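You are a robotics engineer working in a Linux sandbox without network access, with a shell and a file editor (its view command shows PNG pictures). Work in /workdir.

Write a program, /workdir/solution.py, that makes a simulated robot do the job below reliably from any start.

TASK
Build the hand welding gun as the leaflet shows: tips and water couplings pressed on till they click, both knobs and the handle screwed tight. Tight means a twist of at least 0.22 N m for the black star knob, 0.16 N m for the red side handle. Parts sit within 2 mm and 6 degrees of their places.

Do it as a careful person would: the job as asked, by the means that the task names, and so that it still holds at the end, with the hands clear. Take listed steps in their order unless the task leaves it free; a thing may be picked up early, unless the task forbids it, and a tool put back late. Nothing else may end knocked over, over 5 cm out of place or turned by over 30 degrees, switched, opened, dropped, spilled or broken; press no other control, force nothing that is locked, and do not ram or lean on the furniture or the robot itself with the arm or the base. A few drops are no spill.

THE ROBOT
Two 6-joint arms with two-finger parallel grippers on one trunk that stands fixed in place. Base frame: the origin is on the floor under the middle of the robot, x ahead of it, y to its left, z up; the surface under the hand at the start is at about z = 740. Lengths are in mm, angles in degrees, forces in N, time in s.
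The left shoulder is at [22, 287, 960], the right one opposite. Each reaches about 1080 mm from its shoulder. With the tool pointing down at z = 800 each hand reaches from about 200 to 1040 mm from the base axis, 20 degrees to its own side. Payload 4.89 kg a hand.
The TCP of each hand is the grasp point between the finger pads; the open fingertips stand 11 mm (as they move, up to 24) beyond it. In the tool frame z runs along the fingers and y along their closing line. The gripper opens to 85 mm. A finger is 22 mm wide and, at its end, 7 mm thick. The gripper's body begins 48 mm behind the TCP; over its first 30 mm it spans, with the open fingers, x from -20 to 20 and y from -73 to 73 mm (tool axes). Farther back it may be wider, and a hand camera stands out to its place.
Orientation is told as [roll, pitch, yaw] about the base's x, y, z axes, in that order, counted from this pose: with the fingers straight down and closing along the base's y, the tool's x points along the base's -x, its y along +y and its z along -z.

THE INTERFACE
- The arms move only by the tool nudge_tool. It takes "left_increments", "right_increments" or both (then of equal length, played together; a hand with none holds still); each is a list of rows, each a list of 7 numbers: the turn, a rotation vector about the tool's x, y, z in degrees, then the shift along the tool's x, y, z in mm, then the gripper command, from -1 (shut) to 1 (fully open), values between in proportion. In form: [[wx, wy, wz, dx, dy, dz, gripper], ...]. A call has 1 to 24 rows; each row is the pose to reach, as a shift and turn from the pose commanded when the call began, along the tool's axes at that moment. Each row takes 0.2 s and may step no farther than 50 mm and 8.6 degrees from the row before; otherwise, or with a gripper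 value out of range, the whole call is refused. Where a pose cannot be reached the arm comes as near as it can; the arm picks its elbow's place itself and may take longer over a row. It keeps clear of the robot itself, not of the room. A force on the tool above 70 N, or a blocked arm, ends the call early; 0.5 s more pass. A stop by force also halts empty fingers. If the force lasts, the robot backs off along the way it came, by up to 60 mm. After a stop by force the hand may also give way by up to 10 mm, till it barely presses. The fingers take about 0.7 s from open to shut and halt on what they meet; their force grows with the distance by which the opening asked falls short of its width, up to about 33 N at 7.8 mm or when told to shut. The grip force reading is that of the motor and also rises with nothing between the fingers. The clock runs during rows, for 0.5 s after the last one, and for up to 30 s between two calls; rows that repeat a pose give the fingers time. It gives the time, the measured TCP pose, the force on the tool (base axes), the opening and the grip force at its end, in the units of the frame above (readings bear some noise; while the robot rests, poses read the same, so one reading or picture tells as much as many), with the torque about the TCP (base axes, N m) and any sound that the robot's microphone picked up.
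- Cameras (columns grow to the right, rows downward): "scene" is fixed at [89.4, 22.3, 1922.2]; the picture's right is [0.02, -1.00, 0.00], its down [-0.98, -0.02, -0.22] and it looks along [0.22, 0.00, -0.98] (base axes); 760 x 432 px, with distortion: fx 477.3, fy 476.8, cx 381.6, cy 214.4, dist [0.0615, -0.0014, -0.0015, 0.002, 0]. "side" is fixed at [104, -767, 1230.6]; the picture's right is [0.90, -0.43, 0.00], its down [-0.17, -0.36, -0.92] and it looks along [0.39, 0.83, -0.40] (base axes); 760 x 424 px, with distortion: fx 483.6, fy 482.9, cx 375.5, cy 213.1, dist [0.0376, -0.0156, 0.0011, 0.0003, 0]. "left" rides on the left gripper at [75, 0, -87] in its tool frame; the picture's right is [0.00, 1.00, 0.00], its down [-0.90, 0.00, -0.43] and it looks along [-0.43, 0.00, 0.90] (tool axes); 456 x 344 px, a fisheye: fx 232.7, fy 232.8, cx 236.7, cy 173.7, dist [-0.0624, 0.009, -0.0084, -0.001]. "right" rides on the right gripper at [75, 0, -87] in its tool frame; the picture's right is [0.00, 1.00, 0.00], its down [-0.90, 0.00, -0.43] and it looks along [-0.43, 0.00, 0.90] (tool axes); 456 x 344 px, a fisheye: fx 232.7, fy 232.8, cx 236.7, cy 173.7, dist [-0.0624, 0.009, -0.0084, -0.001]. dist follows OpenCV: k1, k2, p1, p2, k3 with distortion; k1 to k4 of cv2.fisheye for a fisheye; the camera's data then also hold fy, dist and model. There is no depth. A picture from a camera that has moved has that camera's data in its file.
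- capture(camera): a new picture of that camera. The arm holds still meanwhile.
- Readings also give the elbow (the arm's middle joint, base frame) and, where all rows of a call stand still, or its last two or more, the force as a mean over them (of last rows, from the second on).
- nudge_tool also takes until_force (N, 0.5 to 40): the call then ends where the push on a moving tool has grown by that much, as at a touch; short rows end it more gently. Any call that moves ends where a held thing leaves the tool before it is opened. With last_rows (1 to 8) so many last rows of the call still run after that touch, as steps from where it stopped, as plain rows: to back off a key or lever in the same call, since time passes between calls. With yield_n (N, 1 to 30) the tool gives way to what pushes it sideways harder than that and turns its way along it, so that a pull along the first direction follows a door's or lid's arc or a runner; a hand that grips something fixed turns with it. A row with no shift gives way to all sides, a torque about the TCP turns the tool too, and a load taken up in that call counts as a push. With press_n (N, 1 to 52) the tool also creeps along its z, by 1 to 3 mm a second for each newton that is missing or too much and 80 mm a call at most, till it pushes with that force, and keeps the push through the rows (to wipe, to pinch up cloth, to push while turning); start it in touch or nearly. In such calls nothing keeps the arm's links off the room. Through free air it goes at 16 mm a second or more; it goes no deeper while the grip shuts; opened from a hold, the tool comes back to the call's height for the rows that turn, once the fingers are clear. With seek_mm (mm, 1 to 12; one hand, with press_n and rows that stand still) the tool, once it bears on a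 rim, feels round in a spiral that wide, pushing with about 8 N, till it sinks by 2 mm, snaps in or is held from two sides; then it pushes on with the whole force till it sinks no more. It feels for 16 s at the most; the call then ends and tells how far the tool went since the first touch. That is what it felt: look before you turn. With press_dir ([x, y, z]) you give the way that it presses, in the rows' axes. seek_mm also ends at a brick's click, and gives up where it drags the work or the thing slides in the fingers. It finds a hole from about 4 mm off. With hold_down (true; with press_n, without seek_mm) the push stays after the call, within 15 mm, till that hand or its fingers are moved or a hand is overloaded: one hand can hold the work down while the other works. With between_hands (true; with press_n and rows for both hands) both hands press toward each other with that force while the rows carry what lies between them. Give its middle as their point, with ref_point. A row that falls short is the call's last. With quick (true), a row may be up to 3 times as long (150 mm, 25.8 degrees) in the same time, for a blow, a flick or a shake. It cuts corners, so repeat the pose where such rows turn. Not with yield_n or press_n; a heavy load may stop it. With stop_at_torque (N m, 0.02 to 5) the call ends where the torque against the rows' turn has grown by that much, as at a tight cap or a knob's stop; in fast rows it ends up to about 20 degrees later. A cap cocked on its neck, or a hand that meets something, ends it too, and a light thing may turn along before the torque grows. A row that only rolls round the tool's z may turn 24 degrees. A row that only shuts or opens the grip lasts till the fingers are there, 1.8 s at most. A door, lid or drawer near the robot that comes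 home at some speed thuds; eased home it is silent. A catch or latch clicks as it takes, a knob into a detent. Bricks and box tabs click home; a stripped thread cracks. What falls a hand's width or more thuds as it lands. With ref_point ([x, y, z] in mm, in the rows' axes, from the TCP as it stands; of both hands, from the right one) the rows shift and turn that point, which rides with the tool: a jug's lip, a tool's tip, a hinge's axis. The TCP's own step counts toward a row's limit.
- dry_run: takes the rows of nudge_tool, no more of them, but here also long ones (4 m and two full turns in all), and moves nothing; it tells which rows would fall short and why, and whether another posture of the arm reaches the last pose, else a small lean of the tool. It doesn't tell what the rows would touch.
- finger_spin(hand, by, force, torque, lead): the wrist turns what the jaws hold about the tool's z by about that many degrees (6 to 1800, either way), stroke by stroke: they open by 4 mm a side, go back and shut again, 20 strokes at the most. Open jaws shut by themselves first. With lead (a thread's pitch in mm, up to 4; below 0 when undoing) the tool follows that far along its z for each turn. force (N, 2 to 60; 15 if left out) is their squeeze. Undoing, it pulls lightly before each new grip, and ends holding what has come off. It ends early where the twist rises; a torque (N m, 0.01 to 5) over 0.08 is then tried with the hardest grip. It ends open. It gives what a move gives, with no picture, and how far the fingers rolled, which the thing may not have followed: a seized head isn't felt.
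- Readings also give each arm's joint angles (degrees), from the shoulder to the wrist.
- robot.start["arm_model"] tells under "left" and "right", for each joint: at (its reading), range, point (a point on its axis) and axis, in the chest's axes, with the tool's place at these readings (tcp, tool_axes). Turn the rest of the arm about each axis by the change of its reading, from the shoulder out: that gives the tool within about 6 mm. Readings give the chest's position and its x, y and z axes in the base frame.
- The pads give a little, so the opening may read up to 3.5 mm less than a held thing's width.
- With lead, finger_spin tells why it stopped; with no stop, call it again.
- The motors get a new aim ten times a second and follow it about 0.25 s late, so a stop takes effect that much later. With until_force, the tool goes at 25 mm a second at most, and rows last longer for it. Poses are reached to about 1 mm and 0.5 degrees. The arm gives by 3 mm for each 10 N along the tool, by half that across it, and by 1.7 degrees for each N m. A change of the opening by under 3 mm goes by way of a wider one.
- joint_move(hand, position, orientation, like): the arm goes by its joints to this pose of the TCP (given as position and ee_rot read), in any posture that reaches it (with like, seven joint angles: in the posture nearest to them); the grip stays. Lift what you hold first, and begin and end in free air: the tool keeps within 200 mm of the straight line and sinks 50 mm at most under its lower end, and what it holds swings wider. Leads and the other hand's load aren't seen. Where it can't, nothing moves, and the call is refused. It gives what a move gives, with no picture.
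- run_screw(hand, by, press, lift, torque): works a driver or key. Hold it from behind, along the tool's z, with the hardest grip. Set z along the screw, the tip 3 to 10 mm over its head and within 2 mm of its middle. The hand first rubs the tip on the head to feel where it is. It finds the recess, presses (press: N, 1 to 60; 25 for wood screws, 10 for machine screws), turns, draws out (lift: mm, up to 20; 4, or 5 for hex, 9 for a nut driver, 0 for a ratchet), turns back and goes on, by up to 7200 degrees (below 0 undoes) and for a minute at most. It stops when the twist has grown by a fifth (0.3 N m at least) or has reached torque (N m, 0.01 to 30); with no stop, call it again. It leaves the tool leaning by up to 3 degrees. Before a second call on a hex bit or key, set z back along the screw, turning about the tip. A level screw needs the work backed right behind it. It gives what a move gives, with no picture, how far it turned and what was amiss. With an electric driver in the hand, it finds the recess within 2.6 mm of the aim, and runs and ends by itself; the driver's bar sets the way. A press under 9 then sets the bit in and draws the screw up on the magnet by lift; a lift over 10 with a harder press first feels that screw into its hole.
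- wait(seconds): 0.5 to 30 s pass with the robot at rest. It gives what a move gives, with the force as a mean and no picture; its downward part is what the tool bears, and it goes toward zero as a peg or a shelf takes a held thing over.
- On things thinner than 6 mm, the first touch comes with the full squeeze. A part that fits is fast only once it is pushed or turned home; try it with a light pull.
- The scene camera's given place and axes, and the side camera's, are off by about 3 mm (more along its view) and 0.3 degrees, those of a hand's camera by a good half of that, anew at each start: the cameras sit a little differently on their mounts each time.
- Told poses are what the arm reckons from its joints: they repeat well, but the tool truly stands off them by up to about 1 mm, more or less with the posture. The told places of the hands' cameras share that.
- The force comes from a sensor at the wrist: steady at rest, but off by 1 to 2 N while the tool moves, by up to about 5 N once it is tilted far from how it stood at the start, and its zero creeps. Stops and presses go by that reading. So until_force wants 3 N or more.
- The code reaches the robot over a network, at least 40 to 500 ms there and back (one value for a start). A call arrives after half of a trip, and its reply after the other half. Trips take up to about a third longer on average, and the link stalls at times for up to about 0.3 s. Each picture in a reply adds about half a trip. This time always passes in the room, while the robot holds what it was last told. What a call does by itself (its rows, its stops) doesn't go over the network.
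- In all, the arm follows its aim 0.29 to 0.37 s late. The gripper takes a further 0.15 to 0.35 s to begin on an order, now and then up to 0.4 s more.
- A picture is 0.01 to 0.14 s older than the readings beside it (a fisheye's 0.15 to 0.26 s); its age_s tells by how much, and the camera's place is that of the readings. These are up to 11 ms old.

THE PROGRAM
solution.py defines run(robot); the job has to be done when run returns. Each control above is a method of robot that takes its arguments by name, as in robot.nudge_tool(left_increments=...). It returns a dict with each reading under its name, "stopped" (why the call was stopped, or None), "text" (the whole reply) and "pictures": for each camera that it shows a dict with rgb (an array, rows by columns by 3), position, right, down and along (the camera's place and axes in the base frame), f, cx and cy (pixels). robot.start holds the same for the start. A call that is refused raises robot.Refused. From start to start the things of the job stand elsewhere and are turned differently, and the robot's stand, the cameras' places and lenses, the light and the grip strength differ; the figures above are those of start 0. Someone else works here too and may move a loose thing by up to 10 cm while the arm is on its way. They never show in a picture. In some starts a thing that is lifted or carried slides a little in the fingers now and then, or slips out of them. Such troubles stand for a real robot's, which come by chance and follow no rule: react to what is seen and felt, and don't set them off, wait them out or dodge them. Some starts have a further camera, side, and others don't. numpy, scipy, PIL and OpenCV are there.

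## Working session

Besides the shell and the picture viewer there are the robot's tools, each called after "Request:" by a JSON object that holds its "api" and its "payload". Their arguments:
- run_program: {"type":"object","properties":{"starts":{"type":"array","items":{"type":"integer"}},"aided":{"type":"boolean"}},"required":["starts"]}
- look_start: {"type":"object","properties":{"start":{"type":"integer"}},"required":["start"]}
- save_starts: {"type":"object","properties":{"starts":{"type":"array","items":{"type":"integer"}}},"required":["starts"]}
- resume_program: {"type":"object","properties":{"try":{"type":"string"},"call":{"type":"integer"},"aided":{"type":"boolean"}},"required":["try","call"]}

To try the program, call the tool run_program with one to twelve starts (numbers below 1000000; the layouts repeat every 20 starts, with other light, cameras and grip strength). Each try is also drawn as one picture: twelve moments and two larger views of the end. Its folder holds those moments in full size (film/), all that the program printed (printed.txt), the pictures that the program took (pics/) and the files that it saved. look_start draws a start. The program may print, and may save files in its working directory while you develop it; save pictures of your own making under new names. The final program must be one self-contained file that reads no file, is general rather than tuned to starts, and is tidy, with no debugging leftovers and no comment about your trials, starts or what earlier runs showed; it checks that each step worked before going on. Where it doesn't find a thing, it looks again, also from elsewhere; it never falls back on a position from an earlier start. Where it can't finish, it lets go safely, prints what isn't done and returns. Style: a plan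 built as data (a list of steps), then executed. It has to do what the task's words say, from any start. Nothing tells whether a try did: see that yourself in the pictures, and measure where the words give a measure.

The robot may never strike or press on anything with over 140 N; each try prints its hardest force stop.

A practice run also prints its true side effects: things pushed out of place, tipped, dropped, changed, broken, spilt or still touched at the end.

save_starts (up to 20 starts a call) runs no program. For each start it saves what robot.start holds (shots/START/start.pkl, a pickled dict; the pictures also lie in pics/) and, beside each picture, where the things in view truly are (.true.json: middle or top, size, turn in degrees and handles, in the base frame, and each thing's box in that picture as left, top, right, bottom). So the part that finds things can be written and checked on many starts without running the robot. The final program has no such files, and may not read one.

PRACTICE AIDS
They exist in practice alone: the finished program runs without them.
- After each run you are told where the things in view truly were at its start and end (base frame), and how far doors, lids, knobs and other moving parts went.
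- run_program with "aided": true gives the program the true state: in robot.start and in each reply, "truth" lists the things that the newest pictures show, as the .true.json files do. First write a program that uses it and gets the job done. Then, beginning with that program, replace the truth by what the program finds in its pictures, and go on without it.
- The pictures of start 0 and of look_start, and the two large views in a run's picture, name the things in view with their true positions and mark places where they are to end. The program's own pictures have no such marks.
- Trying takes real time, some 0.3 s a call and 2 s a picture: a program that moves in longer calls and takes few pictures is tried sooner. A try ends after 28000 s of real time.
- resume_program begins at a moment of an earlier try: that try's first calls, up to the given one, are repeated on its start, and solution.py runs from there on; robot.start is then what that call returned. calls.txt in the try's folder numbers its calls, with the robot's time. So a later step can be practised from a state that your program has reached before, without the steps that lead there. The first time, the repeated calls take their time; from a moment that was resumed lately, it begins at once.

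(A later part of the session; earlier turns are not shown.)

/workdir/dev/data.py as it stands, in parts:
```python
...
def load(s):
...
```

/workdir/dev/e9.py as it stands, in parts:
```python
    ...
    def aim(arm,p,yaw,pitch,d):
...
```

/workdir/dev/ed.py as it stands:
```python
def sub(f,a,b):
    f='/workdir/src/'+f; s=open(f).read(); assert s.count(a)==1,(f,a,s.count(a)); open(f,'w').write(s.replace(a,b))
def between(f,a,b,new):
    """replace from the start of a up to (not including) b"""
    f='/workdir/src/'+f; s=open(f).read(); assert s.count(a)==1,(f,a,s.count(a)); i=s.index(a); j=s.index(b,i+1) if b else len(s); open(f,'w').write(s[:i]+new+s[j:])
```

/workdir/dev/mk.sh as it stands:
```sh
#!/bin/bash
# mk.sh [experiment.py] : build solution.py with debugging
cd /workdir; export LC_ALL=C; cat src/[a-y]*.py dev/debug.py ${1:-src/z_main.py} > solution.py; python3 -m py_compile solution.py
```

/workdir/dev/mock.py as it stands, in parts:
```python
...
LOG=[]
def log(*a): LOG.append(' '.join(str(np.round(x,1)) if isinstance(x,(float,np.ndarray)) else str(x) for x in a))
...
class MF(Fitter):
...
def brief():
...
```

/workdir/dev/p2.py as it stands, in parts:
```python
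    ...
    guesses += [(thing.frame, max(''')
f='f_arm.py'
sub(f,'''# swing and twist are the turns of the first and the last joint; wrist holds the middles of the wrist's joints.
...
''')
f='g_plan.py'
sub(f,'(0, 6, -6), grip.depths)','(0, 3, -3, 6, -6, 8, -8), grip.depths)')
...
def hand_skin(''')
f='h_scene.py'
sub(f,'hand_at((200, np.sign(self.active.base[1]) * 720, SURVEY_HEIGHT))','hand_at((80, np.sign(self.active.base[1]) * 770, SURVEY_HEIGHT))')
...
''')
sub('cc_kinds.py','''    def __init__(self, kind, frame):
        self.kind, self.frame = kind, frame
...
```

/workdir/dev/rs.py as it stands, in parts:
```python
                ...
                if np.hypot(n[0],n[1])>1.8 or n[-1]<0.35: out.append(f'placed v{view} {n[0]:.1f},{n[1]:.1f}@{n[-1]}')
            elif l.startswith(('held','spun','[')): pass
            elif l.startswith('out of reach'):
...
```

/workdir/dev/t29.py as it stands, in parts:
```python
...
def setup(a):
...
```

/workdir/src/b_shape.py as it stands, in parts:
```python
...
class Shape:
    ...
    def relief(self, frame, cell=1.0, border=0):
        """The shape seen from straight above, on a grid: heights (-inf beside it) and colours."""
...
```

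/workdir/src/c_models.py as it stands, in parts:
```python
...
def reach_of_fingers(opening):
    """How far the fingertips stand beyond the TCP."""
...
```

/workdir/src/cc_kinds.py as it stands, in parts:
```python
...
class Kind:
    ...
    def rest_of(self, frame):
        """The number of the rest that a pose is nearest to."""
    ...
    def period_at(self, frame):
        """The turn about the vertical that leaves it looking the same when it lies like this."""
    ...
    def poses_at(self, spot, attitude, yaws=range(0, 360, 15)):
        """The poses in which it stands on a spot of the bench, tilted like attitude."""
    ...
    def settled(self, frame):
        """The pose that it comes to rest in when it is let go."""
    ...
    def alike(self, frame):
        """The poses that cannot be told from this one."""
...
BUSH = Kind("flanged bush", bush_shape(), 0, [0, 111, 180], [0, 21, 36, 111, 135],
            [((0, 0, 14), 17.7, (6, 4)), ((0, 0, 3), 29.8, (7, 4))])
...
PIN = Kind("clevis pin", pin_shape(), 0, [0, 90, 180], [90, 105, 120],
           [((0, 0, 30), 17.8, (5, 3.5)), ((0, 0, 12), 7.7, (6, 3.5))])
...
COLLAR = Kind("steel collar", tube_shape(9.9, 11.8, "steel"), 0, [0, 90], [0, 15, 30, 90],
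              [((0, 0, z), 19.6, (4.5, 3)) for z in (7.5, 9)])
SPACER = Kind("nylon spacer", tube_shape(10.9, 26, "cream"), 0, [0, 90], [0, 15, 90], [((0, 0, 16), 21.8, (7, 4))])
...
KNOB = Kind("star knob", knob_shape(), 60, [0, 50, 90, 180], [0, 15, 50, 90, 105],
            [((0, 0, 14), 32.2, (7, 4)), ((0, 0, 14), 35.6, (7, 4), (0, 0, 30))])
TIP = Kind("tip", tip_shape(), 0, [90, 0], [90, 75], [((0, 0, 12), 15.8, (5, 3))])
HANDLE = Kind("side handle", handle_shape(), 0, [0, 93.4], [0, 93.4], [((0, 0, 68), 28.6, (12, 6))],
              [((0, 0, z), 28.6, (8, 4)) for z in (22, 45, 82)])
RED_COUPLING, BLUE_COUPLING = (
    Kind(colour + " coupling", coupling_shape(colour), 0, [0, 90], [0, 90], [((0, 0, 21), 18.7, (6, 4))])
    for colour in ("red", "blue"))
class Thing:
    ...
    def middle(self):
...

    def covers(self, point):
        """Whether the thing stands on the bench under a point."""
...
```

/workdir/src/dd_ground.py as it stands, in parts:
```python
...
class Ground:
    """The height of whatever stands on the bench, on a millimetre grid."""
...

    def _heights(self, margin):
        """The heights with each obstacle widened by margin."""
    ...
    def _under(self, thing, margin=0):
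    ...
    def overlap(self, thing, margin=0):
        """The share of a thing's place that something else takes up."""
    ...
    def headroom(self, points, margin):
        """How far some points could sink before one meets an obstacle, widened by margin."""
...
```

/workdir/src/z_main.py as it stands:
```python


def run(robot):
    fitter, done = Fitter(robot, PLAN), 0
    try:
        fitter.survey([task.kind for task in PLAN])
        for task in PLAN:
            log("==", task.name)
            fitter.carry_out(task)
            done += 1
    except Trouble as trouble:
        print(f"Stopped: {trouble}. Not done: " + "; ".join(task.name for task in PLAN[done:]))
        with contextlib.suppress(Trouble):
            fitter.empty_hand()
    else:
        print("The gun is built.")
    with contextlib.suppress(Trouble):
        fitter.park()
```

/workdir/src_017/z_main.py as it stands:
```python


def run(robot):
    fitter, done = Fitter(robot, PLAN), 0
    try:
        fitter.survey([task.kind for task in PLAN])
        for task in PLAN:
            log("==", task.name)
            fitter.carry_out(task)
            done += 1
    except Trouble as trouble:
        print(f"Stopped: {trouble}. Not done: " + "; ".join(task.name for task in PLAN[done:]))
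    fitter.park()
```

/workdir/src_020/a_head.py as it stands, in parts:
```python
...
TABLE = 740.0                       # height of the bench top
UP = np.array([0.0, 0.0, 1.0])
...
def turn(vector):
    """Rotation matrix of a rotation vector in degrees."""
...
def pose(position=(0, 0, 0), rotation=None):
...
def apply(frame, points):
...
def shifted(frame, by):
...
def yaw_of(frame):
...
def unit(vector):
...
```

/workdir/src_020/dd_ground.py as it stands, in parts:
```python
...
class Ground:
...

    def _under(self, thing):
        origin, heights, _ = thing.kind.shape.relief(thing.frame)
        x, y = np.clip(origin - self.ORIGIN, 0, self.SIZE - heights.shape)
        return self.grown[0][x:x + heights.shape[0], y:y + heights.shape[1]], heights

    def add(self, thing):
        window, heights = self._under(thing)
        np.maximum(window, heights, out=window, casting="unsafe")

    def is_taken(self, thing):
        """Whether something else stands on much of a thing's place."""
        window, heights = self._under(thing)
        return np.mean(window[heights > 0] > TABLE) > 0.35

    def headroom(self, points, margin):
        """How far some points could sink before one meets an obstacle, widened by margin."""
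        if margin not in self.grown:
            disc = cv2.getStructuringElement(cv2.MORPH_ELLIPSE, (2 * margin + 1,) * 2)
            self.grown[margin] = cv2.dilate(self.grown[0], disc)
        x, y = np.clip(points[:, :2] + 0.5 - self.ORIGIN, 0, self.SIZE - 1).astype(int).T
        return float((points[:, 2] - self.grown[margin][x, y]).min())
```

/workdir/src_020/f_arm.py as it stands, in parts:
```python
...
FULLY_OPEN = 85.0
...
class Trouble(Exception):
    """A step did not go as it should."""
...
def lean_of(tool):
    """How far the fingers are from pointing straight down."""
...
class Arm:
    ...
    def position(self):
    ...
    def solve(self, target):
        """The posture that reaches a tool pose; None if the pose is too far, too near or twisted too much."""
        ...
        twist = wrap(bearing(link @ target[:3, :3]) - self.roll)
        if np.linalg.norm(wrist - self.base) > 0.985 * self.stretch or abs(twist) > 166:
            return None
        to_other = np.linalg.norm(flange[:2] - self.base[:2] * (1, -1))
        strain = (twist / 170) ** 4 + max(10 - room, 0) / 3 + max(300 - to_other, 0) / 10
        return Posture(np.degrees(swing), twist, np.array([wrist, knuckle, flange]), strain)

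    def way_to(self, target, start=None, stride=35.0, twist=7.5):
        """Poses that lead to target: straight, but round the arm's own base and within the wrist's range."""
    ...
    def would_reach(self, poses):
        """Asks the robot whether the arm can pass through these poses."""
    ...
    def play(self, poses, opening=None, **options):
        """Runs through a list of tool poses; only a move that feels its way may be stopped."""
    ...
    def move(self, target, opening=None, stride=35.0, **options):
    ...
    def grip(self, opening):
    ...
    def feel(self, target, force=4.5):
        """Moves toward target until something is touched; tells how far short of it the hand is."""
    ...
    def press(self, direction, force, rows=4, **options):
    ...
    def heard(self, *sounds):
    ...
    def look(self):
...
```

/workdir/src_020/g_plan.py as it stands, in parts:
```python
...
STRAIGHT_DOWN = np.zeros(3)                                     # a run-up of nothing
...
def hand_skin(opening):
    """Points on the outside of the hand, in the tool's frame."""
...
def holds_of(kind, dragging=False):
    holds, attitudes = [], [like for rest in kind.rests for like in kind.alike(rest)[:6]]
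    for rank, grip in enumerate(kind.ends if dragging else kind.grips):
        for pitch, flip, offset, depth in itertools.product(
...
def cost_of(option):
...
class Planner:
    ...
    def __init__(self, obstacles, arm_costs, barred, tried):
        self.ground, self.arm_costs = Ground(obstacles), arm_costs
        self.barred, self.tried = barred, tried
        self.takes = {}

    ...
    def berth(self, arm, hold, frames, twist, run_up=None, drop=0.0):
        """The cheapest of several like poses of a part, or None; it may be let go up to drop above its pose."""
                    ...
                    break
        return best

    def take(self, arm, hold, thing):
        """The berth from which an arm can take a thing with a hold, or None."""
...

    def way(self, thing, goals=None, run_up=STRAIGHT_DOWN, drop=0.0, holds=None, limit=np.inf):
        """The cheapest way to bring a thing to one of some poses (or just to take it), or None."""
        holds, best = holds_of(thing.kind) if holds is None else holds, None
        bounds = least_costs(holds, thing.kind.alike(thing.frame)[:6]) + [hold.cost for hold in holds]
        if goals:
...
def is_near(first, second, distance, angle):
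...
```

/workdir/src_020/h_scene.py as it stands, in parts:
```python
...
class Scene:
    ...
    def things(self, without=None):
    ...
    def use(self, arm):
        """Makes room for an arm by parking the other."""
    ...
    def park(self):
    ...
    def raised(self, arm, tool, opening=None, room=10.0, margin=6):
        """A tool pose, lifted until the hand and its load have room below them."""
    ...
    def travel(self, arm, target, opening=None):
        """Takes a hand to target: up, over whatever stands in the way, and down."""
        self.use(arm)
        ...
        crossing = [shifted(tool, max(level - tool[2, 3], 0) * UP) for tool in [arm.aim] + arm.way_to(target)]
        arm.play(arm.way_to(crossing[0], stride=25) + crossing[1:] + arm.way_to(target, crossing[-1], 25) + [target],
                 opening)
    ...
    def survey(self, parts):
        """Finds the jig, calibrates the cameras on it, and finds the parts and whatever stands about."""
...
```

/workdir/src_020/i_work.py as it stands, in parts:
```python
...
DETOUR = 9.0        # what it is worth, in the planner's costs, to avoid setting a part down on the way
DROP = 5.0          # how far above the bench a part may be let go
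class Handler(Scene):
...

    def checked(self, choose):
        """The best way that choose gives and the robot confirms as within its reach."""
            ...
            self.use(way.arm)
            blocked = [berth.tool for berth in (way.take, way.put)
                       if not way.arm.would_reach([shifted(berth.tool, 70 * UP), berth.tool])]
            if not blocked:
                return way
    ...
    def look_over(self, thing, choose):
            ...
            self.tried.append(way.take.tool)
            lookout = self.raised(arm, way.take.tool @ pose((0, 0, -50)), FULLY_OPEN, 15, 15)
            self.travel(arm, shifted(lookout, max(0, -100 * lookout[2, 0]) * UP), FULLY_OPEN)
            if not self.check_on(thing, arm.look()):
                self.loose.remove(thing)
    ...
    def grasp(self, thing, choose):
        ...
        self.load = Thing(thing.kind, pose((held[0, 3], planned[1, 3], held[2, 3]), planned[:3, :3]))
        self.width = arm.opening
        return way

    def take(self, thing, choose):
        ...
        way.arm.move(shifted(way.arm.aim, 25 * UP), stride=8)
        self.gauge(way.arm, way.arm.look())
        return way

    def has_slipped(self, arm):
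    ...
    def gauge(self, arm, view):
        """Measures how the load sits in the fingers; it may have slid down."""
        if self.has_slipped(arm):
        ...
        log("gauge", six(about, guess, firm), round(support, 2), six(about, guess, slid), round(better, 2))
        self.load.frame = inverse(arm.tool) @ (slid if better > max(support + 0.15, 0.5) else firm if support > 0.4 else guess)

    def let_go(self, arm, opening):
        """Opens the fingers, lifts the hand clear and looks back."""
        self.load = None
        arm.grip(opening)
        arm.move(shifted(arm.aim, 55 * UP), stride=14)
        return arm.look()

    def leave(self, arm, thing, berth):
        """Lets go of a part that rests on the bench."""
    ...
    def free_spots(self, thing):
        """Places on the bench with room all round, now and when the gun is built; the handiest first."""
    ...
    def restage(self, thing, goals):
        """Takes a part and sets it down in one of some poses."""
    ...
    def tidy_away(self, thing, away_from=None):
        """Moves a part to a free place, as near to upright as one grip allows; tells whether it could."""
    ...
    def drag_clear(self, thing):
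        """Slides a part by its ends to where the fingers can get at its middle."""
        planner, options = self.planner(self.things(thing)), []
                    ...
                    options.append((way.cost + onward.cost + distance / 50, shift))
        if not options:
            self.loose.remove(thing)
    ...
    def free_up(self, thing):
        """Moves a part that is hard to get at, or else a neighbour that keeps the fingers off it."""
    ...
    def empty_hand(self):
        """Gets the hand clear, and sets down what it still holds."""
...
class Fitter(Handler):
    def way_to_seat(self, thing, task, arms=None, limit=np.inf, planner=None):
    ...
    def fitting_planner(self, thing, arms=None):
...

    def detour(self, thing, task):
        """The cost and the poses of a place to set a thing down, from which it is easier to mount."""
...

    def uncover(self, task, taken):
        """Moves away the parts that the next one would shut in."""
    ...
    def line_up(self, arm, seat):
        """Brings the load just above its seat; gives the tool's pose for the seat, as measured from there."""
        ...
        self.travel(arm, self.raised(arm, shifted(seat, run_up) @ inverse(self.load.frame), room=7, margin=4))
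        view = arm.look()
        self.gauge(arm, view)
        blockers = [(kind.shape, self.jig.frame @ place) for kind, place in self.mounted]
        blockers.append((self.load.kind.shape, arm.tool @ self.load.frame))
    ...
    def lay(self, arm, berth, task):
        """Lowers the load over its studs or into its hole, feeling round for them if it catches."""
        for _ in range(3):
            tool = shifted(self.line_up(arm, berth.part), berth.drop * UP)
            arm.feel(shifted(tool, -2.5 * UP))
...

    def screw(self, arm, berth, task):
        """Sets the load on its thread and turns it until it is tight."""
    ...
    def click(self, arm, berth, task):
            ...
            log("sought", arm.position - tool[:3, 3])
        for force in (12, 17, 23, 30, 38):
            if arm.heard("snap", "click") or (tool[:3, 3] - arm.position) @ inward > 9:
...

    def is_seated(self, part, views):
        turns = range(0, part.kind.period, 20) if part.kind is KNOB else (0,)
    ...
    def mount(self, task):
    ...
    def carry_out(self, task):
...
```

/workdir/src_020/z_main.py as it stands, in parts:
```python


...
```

```bash
cd /workdir/dev; python3 - <<'E'
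from ed import *
# reach
sub('f_arm.py','''        if np.linalg.norm(wrist - self.base) > 0.985 * self.stretch or abs(twist) > 166:
''','''        extent = np.linalg.norm(wrist - self.base) / self.stretch
        if extent > 0.985 or abs(twist) > 166:
''')
sub('f_arm.py','max(300 - to_other, 0) / 10\n','max(300 - to_other, 0) / 10 + 80 * max(extent - 0.93, 0)\n')
# planner
sub('g_plan.py','''        self.ground, self.arm_costs = Ground(obstacles), arm_costs
''','''        self.ground, self.arm_costs = Ground(obstacles), arm_costs
        self.roofs = Ground([thing for thing in obstacles if thing.is_mounted()])
''')
sub('g_plan.py','''        return best

    def take(''','''        return best

    def take(''')
between('g_plan.py','    def way(self','        bounds = least_costs','''    def way(self, thing, goals=None, run_up=STRAIGHT_DOWN, drop=0.0, holds=None, limit=np.inf, lifting=True):
        """The cheapest way to bring a thing to one of some poses (or just to take it), or None."""
        if lifting and self.roofs.overlap(thing, 3):
            return None
        holds, best = holds_of(thing.kind) if holds is None else holds, None
''')
sub('g_plan.py','enumerate(kind.ends if dragging else kind.grips)','enumerate(kind.grips + dragging * kind.ends)')
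sub('cc_kinds.py','''    def covers(self''','''    def is_mounted(self):
        return bool(self.kind.grips) and self.middle[2] > TABLE + 45

    def covers(self''')
# travel
between('h_scene.py','        """Takes a hand to target','        arm.play(arm.way_to(crossing[0]','''        """Takes a hand to target: up, over whatever stands in the way, and down. A load is kept low."""
        self.use(arm)
        ground, outline = Ground(self.things()), self.outline(arm, opening)
        path, probes = [arm.aim] + arm.way_to(target), [arm.aim] + arm.way_to(target, stride=15, twist=4)
        far = not is_near(arm.aim, pose((*target[:2, 3], arm.aim[2, 3]), arm.aim[:3, :3]), 30, 1)
        needs = []
        for tool in probes:
            points, floor = apply(tool, outline), TABLE + far * (48 + lean_of(tool) if self.load else 100)
            needs.append(tool[2, 3] + max(12 - ground.headroom(points, 15), floor - points[:, 2].min()))
        rows_apart = np.abs(np.arange(len(path))[:, None] - np.linspace(0, len(path) - 1, len(probes)))
        levels = (needs - (25 if self.load else 0) * np.maximum(rows_apart - 1.5, 0)).max(1)
        crossing = [shifted(tool, max(level - tool[2, 3], 0) * UP) for tool, level in zip(path, levels)]
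''')
# handler
between('i_work.py','            blocked = [berth.tool','            if not blocked','''            courses = ([self.lookout(way.arm, way.take.tool), way.take.tool], [shifted(way.put.tool, 70 * UP), way.put.tool])
            blocked = [course[-1] for course in courses if not way.arm.would_reach(course)]
''')
sub('i_work.py','''    def checked(self''','''    def lookout(self, arm, tool):
        """From where a hand looks at the part that it is going to take."""
        back = self.raised(arm, tool @ pose((0, 0, -50)), FULLY_OPEN, 15, 15)
        return shifted(back, max(0, -100 * back[2, 0]) * UP)

    def checked(self''')
between('i_work.py','            lookout = self.raised(','            if not self.check_on','''            self.travel(arm, self.lookout(arm, way.take.tool), FULLY_OPEN)
''')
sub('i_work.py','''        self.width = arm.opening
        return way
''','''        self.load.merit, self.width = support, arm.opening
        return way
''')
sub('i_work.py','''        self.gauge(way.arm, way.arm.look())
        return way
''','''        self.check_load(way.arm, way.arm.look())
        return way
''')
sub('i_work.py','"""Measures how the load sits in the fingers; it may have slid down."""','"""Measures how the load sits in the fingers, as it may have slid down; tells how well the view bears that out."""')
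sub('i_work.py','''firm if support > 0.4 else guess)
''','''firm if support > 0.4 else guess)
        return max(support, better)

    def check_load(self, arm, view):
        kind = self.load.kind
        if self.gauge(arm, view) < min(0.25, self.load.merit / 2):
            raise Trouble(f"the {kind.name} has turned in the fingers")
        if kind is TIP and self.load.middle[2] > reach_of_fingers(self.width):
            raise Trouble("the tip hangs from the very fingertips")
''')
sub('i_work.py','''        view = arm.look()
        self.gauge(arm, view)
''','''        view = arm.look()
        self.check_load(arm, view)
''')
between('i_work.py','        """Slides a part by its ends','        if not options:','''        """Slides a part to where the fingers can get at it and nothing hangs over it."""
        planner, options = self.planner(self.things(thing)), []
        walls = Ground([other for other in self.things(thing) if not other.is_mounted()])

        def choose(shift, arms):
            return self.planner(self.things(thing), arms).way(
                thing, [shifted(thing.frame, shift)], -shift / 2, holds=holds_of(thing.kind, True), lifting=False)

        for distance, yaw in itertools.product((30, 55, 80), range(0, 360, 30)):
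            shift = turn(yaw * UP) @ (distance, 0, 0)
            swept = apply(thing.frame, thing.kind.skin) + np.linspace(0.2, 1, 8)[:, None, None] * shift
            if walls.headroom(swept.reshape(-1, 3), 3) > -1:
                onward = planner.way(Thing(thing.kind, shifted(thing.frame, shift)), limit=DETOUR)
                way = onward and choose(shift, self.arms)
                if way:
                    options.append((way.cost + onward.cost + distance / 50, shift))
''')
between('i_work.py','''        for _ in range(3):
            tool = shifted(self.line_up''','    def screw(','''        for allowance in (2, 3, 3.5):
            tool = shifted(self.line_up(arm, berth.part), berth.drop * UP)
            arm.feel(shifted(tool, -2.5 * UP))
            log("landed", arm.position - tool[:3, 3])
            for _ in range(2):
                if arm.position[2] - tool[2, 3] > 2:
                    arm.press(-UP, 8, seek_mm=4)
                    log("sought", arm.position - tool[:3, 3])
            if arm.position[2] - tool[2, 3] < allowance:
                return self.centre(arm, shifted(tool, (arm.position[2] - tool[2, 3]) * UP))
        raise Trouble(f"the {task.kind.name} does not go down to its seat")

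    def centre(self, arm, tool):
        """Brings a seated load to the middle of its play."""
        skin = apply(self.load.frame, self.load.kind.skin)
        for _ in range(4):
            log("centring", np.abs(apply(arm.tool, skin) - apply(tool, skin))[:, :2].max())
            if np.abs(apply(arm.tool, skin) - apply(tool, skin))[:, :2].max() > 0.6:
                arm.play([tool] * 2)

''')
between('i_work.py','''        for force in (12, 17, 23, 30, 38):''','    def is_seated(','''        for force in (12, 17, 23, 30):
            if not arm.heard("snap", "click") and -2 < (tool[:3, 3] - arm.position) @ inward < (9 if force < 20 else 4):
                arm.press(inward, force, rows=2)
                log("pressed", force, arm.position - tool[:3, 3], arm.heard("snap", "click"))
        if arm.heard("snap", "click"):
            return
        if (tool[:3, 3] - arm.position) @ inward > 2 or not self.is_seated(Thing(task.kind, berth.part), [arm.look()]):
            arm.move(shifted(arm.aim, (before[:3, 3] - arm.position) @ inward * inward), stride=5)
            raise Trouble(f"the {task.kind.name} does not snap in")
        self.push_home(arm, berth, task)

    def push_home(self, arm, berth, task):
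        """Finishes with the shut fingers a part that is well on its way in, but slides in the grip."""
        inward, self.load = -berth.part[:3, 2], None
        fingers = apply(arm.aim, hand_skin(0)[hand_skin(0)[:, 2] > reach_of_fingers(0) - 10])
        end = apply(berth.part, 2 * task.kind.middle)
        start = shifted(arm.aim, -(((fingers - end) @ inward).max() + 5) * inward)
        arm.grip(berth.opening)
        arm.move(start, stride=8)
        arm.grip(0)
        arm.feel(shifted(start, 9 * inward))
        for force in (20, 30, 40):
            if not arm.heard("snap", "click"):
                arm.press(inward, force, rows=2)
                log("pushed", force, arm.position - start[:3, 3], arm.heard("snap", "click"))
        arm.move(start, stride=4)

''')
E
grep -n "middle" ../src/cc_kinds.py | head -3; sed -i "s/elif l.startswith(('held','spun','\['))/elif l.startswith(('held','spun','[','centring'))/" rs.py; cat mock.py | head -70
```

```text
20:        self.middle = (corners.min(0) + corners.max(0)) / 2
21:        self.radius = np.linalg.norm((corners - self.middle)[:, :2], axis=1).max()
42:        frame = shifted(attitude, -np.r_[apply(attitude, self.middle)[:2], lowest])
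"""kinematic mock: checks the program's logic and planning, no vision"""
import lib,os
from lib import *
G=vars(lib)
KINDS={k.name:k for k in G.values() if isinstance(k,Kind)}
W=pickle.load(open('/workdir/dev/worlds.pkl','rb'))
LOG=[]
def log(*a): LOG.append(' '.join(str(np.round(x,1)) if isinstance(x,(float,np.ndarray)) else str(x) for x in a))
G['log']=log; G['six']=lambda *a:0
class Mock:
    class Refused(Exception): pass
    def __init__(s,k):
        s.start=pickle.load(open(f'/workdir/shots/{k%20}/start.pkl','rb')); s.state=dict(s.start); s.tool={}; s.rows=0; s.calls=0; s.hits=[]
        for side in ('left','right'):
            s.tool[side]=pose(s.start[side+'_position'],Rotation.from_euler('xyz',s.start[side+'_ee_rot'],degrees=True).as_matrix()@POINTING_DOWN)
    def reply(s,side,text='',stopped=None):
        s.calls+=1
        s.state[side+'_position']=s.tool[side][:3,3].copy(); s.state[side+'_ee_rot']=Rotation.from_matrix(s.tool[side][:3,:3]@POINTING_DOWN).as_euler('xyz',degrees=True)
        return dict(s.state,text=text,stopped=stopped)
    def nudge_tool(s,**k):
        side='left' if 'left_increments' in k else 'right'; rows=np.array(k[side+'_increments']); assert 1<=len(rows)<=24
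        arm=s.f.arms[side=='right']; last=np.eye(4); s.rows+=len(rows); t0=s.tool[side]
        for r in rows:
            p=pose(r[3:6],turn(r[:3])); d=inverse(last)@p; last=p
            assert np.linalg.norm(d[:3,3])<=50 and np.linalg.norm(turn_of(d))<=8.6,(d,)
            if not arm.solve(t0@p): s.hits.append(('unsolved',side,(t0@p)[:3,3].round(),round(lean_of(t0@p))))
        s.tool[side]=t0@last
        want=(rows[-1,6]+1)/2*85
        s.state[side+'_gripper_width']=max(want,s.width) if want<1 else want
        return s.reply(side,'heard: snap' if k.get('press_n',0)>=12 else '')
    def dry_run(s,**k):
        side='left' if 'left_increments' in k else 'right'; arm=s.f.arms[side=='right']; bad=False
        for r in np.array(k[side+'_increments']):
            t=s.tool[side]@pose(r[3:6],turn(r[:3])); fl=t[:3,3]-arm.hand*t[:3,2]
            o=fl-arm.base; r=np.hypot(*o[:2]); bad|=max(r-276,min(r-246,o[0]+.7*abs(o[1])-302))<0 or np.linalg.norm(fl[:2]-arm.base[:2]*(1,-1))<280
        return dict(text='would fall short' if bad else 'ok')
    def finger_spin(s,hand,**k):
        return s.reply(hand,'fingers rolled: 1110.0 strokes: 7','the twist at the wrist rose to the torque asked for')
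class MF(Fitter):
    def __init__(s,k,world=None):
        r=Mock(k); super().__init__(r,PLAN); r.f=s; s.r=r; r.width=0
        things=[Thing(KINDS[n],f.copy()) for n,f in (world or W[k])]
        s.jig=things[0]; s.fixed=[t for t in things[1:] if not t.kind.grips]; s.loose=[t for t in things if t.kind.grips]
        for arm in s.arms:
            tools=[hand_at((*s.jig.middle[:2]+(x,y),TABLE+150)+turn((0,0,yaw))@(15+3*pitch,0,0),yaw,pitch) for yaw,pitch,x,y in CALIBRATION]
            arm.jig=s.jig.frame if sum(bool(arm.solve(t)) for t in tools)>=4 else None
        s.active=s.arms[1]; s.use(s.arms[0]); s.gone=[]
    def check_on(s,thing,view): return True
    def look_over(s,thing,choose):
        way=super().look_over(thing,choose); s.r.width=way.hold.width; s.last=thing; return way
    def search(s,kind,near=None): raise AssertionError('search '+kind.name)
    def carry_out(s,task):
        for k in range(3):
            try: return s.mount(task)
            except Trouble as e:
                log('TROUBLE',e)
                if k==2 or s.lost: raise
    def lay(s,arm,b,task):
        if b.drop: log('detour drop',b.drop)
        return super().lay(arm,b,task)
    def gauge(s,arm,view): pass
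    def is_seated(s,*a): return True
Arm.look=lambda s:None
G['refit']=lambda thing,*a:(thing.frame,0.8)
G['fit']=lambda shape,guess,*a:(guess,0.8)
def brief():
    o=[]
    for l in LOG:
        w=l.split()
        if l.startswith('way'):
```

```bash
cd /workdir/dev; sed -i 's/    def gauge(s,arm,view): pass/    def gauge(s,arm,view): return 1/' mock.py; python3 - <<'E'
from ed import *
sub('i_work.py',".max() + 5) * inward)",".max() + 4) * inward)")
E
nproc; (for k in 44 47 36 40; do timeout 560 python3 mock.py $k > m$k.txt 2>&1 & done; wait); tail -n 5 m44.txt m47.txt m36.txt m40.txt | cut -c1-900
```

```text
2
==> m44.txt <==
44 OK 243s rows 1396 [('bush on the ', 15), ('long arm on ', 23), ('short arm on', 30)] OOR; long arm:l10/l30; uncovering star knob; star knob:r1/l0; tip:r3/l0; tip:r4/l0; side hand:r0/l0; red coupl:r0/l0; blue coup:r0/l0 UNSOLVED 6 [('unsolved', 'right', array([ 115., -680., 1001.]), 0), ('unsolved', 'right', array([ 143., -671.,  982.]), 0)]

==> m47.txt <==
47 OK 238s rows 1352 [('long arm on ', 27), ('short arm on', 30)] uncovering star knob; detour 23.3 19.5; blue coup:l20/l30  0 []

==> m36.txt <==
36 OK 241s rows 1391 [('long arm on ', 34), ('short arm on', 25)] uncovering star knob; air cylin:l6/l15; clevis pi:l5/l15  0 []

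==> m40.txt <==
40 FAILED clevis pin through the rod's eye no way to take hold 272s rows 1044 [('long arm on ', 35), ('short arm on', 17), ('air cylinder', 17)] uncovering clevis pin; clevis pi:l14/l60; detour inf inf; detour inf inf; detour inf inf; detour inf inf; detour inf inf; detour inf inf; TROUBLE no way to take hold; detour inf inf; detour inf inf; detour inf inf; detour inf inf; detour inf inf; detour inf inf; TROUBLE no way to take hold; detour inf inf; detour inf inf; detour inf inf; detour inf inf; detour inf inf; detour inf inf; TROUBLE no way to take hold  0 []
```

```bash
cd /workdir/dev; cat t29.py; sed -n 70,100p mock.py; cat > t41.py <<'E'
from t29 import *
import time
f,t,task=setup((40,5,1,45)); print(t.middle,t.frame[:3,2])
t0=time.time(); p=f.fitting_planner(t); print('planner',time.time()-t0)
seat=f.jig.frame@task.seat
for arm in f.arms:
    r=[(round(b.cost,1),round(lean_of(b.tool)),round(h.cost,1),h.width) for h in holds_of(PIN) if 20<lean_of(h.frame)<65 for b in [p.berth(arm,h,PIN.alike(seat),0,STRAIGHT_DOWN,task.slide)] if b]
    print(arm.side,len(r),sorted(r)[:8])
t0=time.time(); w=f.way_to_seat(t,task); print(w and w.cost,time.time()-t0)
E
python3 t41.py
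```

```text
from mock import *
def setup(a):
    k,i,rest,seed=a; rng=np.random.default_rng(seed); f=MF(k); t0=time.time()
    for task in PLAN[:i]:
        f.loose.remove(next(t for t in f.loose if t.kind is task.kind)); f.mounted.append((task.kind,task.seat))
    task=PLAN[i]; same=[t for t in f.loose if t.kind is task.kind]; t=same[0]
    for o in same[1:]: f.loose.remove(o)
    g=Ground(f.things(t))
    for _ in range(50):
        fr=t.kind.poses_at(np.r_[t.middle[:2]+rng.uniform(-25,25,2)*(1+_/10+2*(t.kind is TIP)),TABLE],t.kind.rests[rest])[rng.integers(24)]
        if g.headroom(apply(fr,t.kind.skin),1)>-0.5: break
    t.frame=fr; return f,t,task
def case(a):
    k,i,rest,seed=a; t0=time.time(); f,t,task=setup(a)
    try: f.carry_out(task); res='OK'
    except Trouble as e: res=f'FAILED {e}'
    except Exception:
        import traceback; res=f'CRASH '+traceback.format_exc()[-600:]
    print(k,t.kind.name,'rest',rest,res,f'{time.time()-t0:.0f}s',brief()[:330],f.r.hits[:1],flush=True)
if __name__=='__main__':
    import multiprocessing as mp
    C=[(k,i,r,k+i) for i in (0,5,8,11,14,16,17,19) for r in range(1,len(PLAN[i].kind.rests)) for k in (40,45)]+[(k,16,0,k) for k in (40,45)]
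    if sys.argv[1:]: C=[c for c in C if str(c[1]) in sys.argv[1:]]
    with mp.Pool(2) as p: p.map(case,C,1)
        if l.startswith('way'):
            n=[float(x) for x in w[-6:]]
            if n[0]>4 or w[-7]=='right': o.append(f"{' '.join(w[1:-7])[:9]}:{w[-7][0]}{n[0]:.0f}/l{n[4]:.0f}")
        elif l.startswith(('TROUBLE','detour','dragging','uncover')): o.append(l[:70])
        elif l.startswith('out of'): o.append('OOR')
    LOG.clear(); return '; '.join(o)
def whole(k):
    t0=time.time(); f=MF(k); slow=[]
    try:
        for task in PLAN[:int(os.environ.get('N',20))]:
            t1=time.time(); f.carry_out(task)
            if time.time()-t1>15: slow.append((task.name[:12],round(time.time()-t1)))
        res='OK'
    except Trouble as e: res=f'FAILED {task.name} {e}'
    except Exception:
        import traceback; res=f'CRASH {task.name} '+traceback.format_exc()[-600:]
    print(k,res,f'{time.time()-t0:.0f}s rows {f.r.rows}',slow,brief(),'UNSOLVED' if f.r.hits else '',len(f.r.hits),f.r.hits[:2],flush=True)
if __name__=='__main__':
    import multiprocessing as mp
    ks=[int(a) for a in sys.argv[1:]] or list({k%20:k for k in W}.values())
    with mp.Pool(2) as p: p.map(whole,ks,1)
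[493.32  -6.67 748.8 ] [-0.87  0.5   0.  ]
planner 0.10134434700012207
left 77 [(np.float64(3.7), 30, 2.5, 17.8), (np.float64(3.7), 30, 2.5, 17.8), (np.float64(3.7), 30, 2.7, 17.8), (np.float64(3.7), 30, 2.7, 17.8), (np.float64(3.7), 30, 3.7, 17.8), (np.float64(3.7), 30, 3.7, 17.8), (np.float64(6.3), 30, 1.5, 17.8), (np.float64(6.3), 30, 1.5, 17.8)]
right 78 [(np.float64(3.7), 30, 2.5, 17.8), (np.float64(3.7), 30, 2.7, 17.8), (np.float64(3.7), 30, 3.7, 17.8), (np.float64(3.8), 30, 2.5, 17.8), (np.float64(3.8), 30, 2.7, 17.8), (np.float64(3.8), 30, 3.7, 17.8), (np.float64(6.3), 30, 1.5, 17.8), (np.float64(6.4), 30, 1.5, 17.8)]
None 0.47629284858703613
```

```bash
cd /workdir/dev; cat > t41.py <<'E'
from t29 import *
import time
f,t,task=setup((40,5,1,45))
for _ in range(3):
    t0=time.time(); print(f.tidy_away(t),t.middle,t.frame[:3,2],time.time()-t0,LOG[-2:]); LOG.clear()
    p=f.fitting_planner(t); w=f.way_to_seat(t,task); print(w and w.cost, p.roofs.overlap(t,3))
    H=[h for h in holds_of(PIN) if 20<lean_of(h.frame)<65]
    seat=f.jig.frame@task.seat
    for arm in f.arms:
        print(arm.side,[(round(lean_of(h.frame)),h.width,round(h.frame[0,3]),bool(p.berth(arm,h,PIN.alike(seat),0,STRAIGHT_DOWN,task.slide))) for h in H if p.take(arm,h,t)][:14])
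E
python3 t41.py
```

```text
False [493.32  -6.67 748.8 ] [-0.87  0.5   0.  ] 1.7037992477416992 []
None 0.0
left []
right []
False [493.32  -6.67 748.8 ] [-0.87  0.5   0.  ] 1.233513355255127 []
None 0.0
left []
right []
False [493.32  -6.67 748.8 ] [-0.87  0.5   0.  ] 1.183229923248291 []
None 0.0
left []
right []
```

```bash
cd /workdir/dev; cat > t42.py <<'E'
from mock import *
f=MF(40); t=min((t for t in f.loose if t.kind is PIN),key=lambda t:t.middle[1]); f.loose.remove(next(o for o in f.loose if o.kind is PIN and o is not t))
for task in PLAN[:5]:
    if task.kind is not PIN: f.loose.remove(next(t for t in f.loose if t.kind is task.kind))
keep=[(task.kind,task.seat) for task in PLAN[:5]]; f.mounted=keep[:1]
print(t.middle,[(o.kind.name,o.middle.round(),round(yaw_of(o.frame))) for o in f.fixed[2:]])
task=PLAN[5]
for k in range(3):
    t0=time.time(); print(f.tidy_away(t),t.middle,t.frame[:3,2],round(time.time()-t0),LOG[-2:]); LOG.clear(); f.mounted=keep
    p=f.fitting_planner(t); w=f.way_to_seat(t,task); print(w and w.cost, p.roofs.overlap(t,3))
    H=[h for h in holds_of(PIN) if 20<lean_of(h.frame)<65]
    seat=f.jig.frame@task.seat
    for arm in f.arms:
        print(arm.side,[(round(lean_of(h.frame)),h.width,round(h.frame[0,3]),bool(p.berth(arm,h,PIN.alike(seat),0,STRAIGHT_DOWN,task.slide))) for h in H if p.take(arm,h,t)][:14])
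E
python3 t42.py
```

```text
[482.29  31.84 758.  ] [('tray', array([285., 111., 746.]), 0), ('rack', array([480., -44., 754.]), 0)]
True [581.5  50.  748.8] [-0.71 -0.71  0.  ] 8 ['between [0. 0. 0.] 0.8', 'held clevis pin [-0.5, 0.0, 0.866, -22.9808, 0.0, 1.0, 0.0, 0.0, -0.866, 0.0, -0.5, 35.7109]']
None 0.0
left []
right [(60, 7.7, 21, False), (60, 7.7, 20, False), (60, 7.7, 22, False)]
True [581.5  50.  748.8] [-0.71 -0.71  0.  ] 4 ['between [0. 0. 0.] 0.8', 'held clevis pin [-0.0, 0.0, 1.0, -30.0, 0.0, 1.0, 0.0, 0.0, -1.0, 0.0, -0.0, 19.2109]']
None 0.0
left []
right [(60, 7.7, 21, False), (60, 7.7, 20, False), (60, 7.7, 22, False)]
True [581.5  50.  748.8] [-0.71 -0.71  0.  ] 5 ['between [0. 0. 0.] 0.8', 'held clevis pin [-0.0, 0.0, 1.0, -30.0, 0.0, 1.0, 0.0, 0.0, -1.0, 0.0, -0.0, 19.2109]']
None 0.0
left []
right [(60, 7.7, 21, False), (60, 7.7, 20, False), (60, 7.7, 22, False)]
```

```bash
cd /workdir/dev; python3 - <<'E'
from ed import *
between('dd_ground.py','    def _heights(',None,'''    def _under(self, thing):
        origin, heights, _ = thing.kind.shape.relief(thing.frame)
        x, y = np.clip(origin - self.ORIGIN, 0, self.SIZE - heights.shape)
        return self.grown[0][x:x + heights.shape[0], y:y + heights.shape[1]], heights

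    def add(self, thing):
        window, heights = self._under(thing)
        np.maximum(window, heights, out=window, casting="unsafe")

    def overlap(self, thing):
        """The share of a thing's place that something else takes up."""
        window, heights = self._under(thing)
        return np.mean(window[heights > 0] > TABLE)

    def headroom(self, points, margin):
        """How far some points could sink before one meets an obstacle, widened by margin."""
        if margin not in self.grown:
            disc = cv2.getStructuringElement(cv2.MORPH_ELLIPSE, (2 * margin + 1,) * 2)
            self.grown[margin] = cv2.dilate(self.grown[0], disc)
        x, y = np.clip(points[:, :2] + 0.5 - self.ORIGIN, 0, self.SIZE - 1).astype(int).T
        return float((points[:, 2] - self.grown[margin][x, y]).min())
''')
sub('g_plan.py','self.roofs.overlap(thing, 3)','self.roofs.overlap(thing)')
between('i_work.py','    def detour(','    def uncover(','''    def detour(self, thing, task, limit):
        """The poses in which to set a thing down first, if mounting it that way costs less than limit."""
        kind, planner, fitter = thing.kind, self.planner(self.things(thing)), self.fitting_planner(thing)
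        best, spots = None, self.free_spots(thing)[:24]
        for (rank, landing), (count, spot) in itertools.product(enumerate(kind.landings), enumerate(spots)):
            toppled = kind.rest_of(landing) > 0
            if toppled and (best or limit < np.inf):
                break
            extra, goals = DETOUR + rank + count / 4, kind.poses_at(spot, landing, range(0, 360, 30))
            if extra < limit and planner.way(thing, goals, drop=DROP, limit=limit - extra):
                oriented = kind.period_at(kind.settled(landing)) == 360
                onward = [cost_of(self.way_to_seat(Thing(kind, kind.settled(goal)), task, planner=fitter,
                                                   limit=DETOUR * (3 if toppled else 1)))
                          for goal in (goals if oriented else goals[:1])]
                if oriented:
                    goals = [goal for goal, cost in zip(goals, onward) if cost < min(onward) + 1.5]
                cost = extra + min(onward) + cost_of(goals and planner.way(thing, goals, drop=DROP))
                if cost < limit:
                    best, limit = goals, cost
        return best

    def make_handy(self, thing, task):
        """Moves or turns a part on the bench until it can be taken straight to its seat."""
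        for _ in range(6):
            direct = cost_of(self.way_to_seat(thing, task))
            goals = direct > DETOUR + 2 and self.detour(thing, task, direct)
            if direct > DETOUR + 2: log("detour", direct, bool(goals))
            if goals:
                self.restage(thing, goals)
            elif direct == np.inf:
                self.free_up(thing)
            else:
                return

''')
E
sed -i 's/overlap(t,3)/overlap(t)/' t42.py; cat >> t42.py <<'E'
    if k==0: break
t0=time.time(); f.carry_out(task); print(brief(),time.time()-t0)
E
python3 t42.py | tail -1; cat > stress.py <<'E'
class Clumsy(Fitter):
    """practice only: drops some parts on purpose, tilted, to exercise the recovery"""
    rng=None; dropped=set()
    def take(self, thing, choose):
        way=super().take(thing, choose); arm=way.arm; kind=thing.kind
        if self.rng is None: self.rng=np.random.default_rng(int(abs(self.jig.frame[0,3]*1000+self.arms[0].mount[0,3]*1e5)))
        p={KNOB:.4,BUSH:.5,PIN:.25,COLLAR:.2,SPACER:.15,TIP:.2,HANDLE:.5,RED_COUPLING:.2,BLUE_COUPLING:.2}.get(kind,.1)
        if self.count not in self.dropped:
            self.dropped.add(self.count)
            if self.rng.random()<p:
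                small=kind.radius<30
                for _ in range(30):
                    lean=turn(self.rng.uniform(25,55)*unit(np.r_[self.rng.normal(size=2),0])*(1 if small else .3))
                    t=pose(arm.aim[:3,3]+(0,0,20),lean@arm.aim[:3,:3]); t=self.raised(arm,t,room=self.rng.uniform(35,55),margin=15)
                    if arm.solve(t) and lean_of(t)<60 and arm.would_reach([t]):
                        log('DROPPING',kind.name,lean_of(t),t[2,3]-TABLE); self.travel(arm,t); arm.grip(self.width+12)
                        raise Trouble('dropped on purpose')
        return way
def run(robot):
    fitter, done = Clumsy(robot, PLAN), 0
    try:
        fitter.survey([task.kind for task in PLAN])
        for task in PLAN:
            log("==", task.name); fitter.count=done
            fitter.carry_out(task)
            done += 1
    except Trouble as trouble:
        print(f"Stopped: {trouble}. Not done: " + "; ".join(task.name for task in PLAN[done:]))
        with contextlib.suppress(Trouble):
            fitter.empty_hand()
    else:
        print("The gun is built.")
    with contextlib.suppress(Trouble):
        fitter.park()
E
```

```text
detour inf True; detour 23.1 False; clevis pi:l23/l30; detour drop 7.8 15.7148916721344
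```

```bash
cd /workdir/dev; ./mk.sh dev/stress.py; python3 -m pyflakes ../solution.py 2>/dev/null | head
```

```text
(no output)
```

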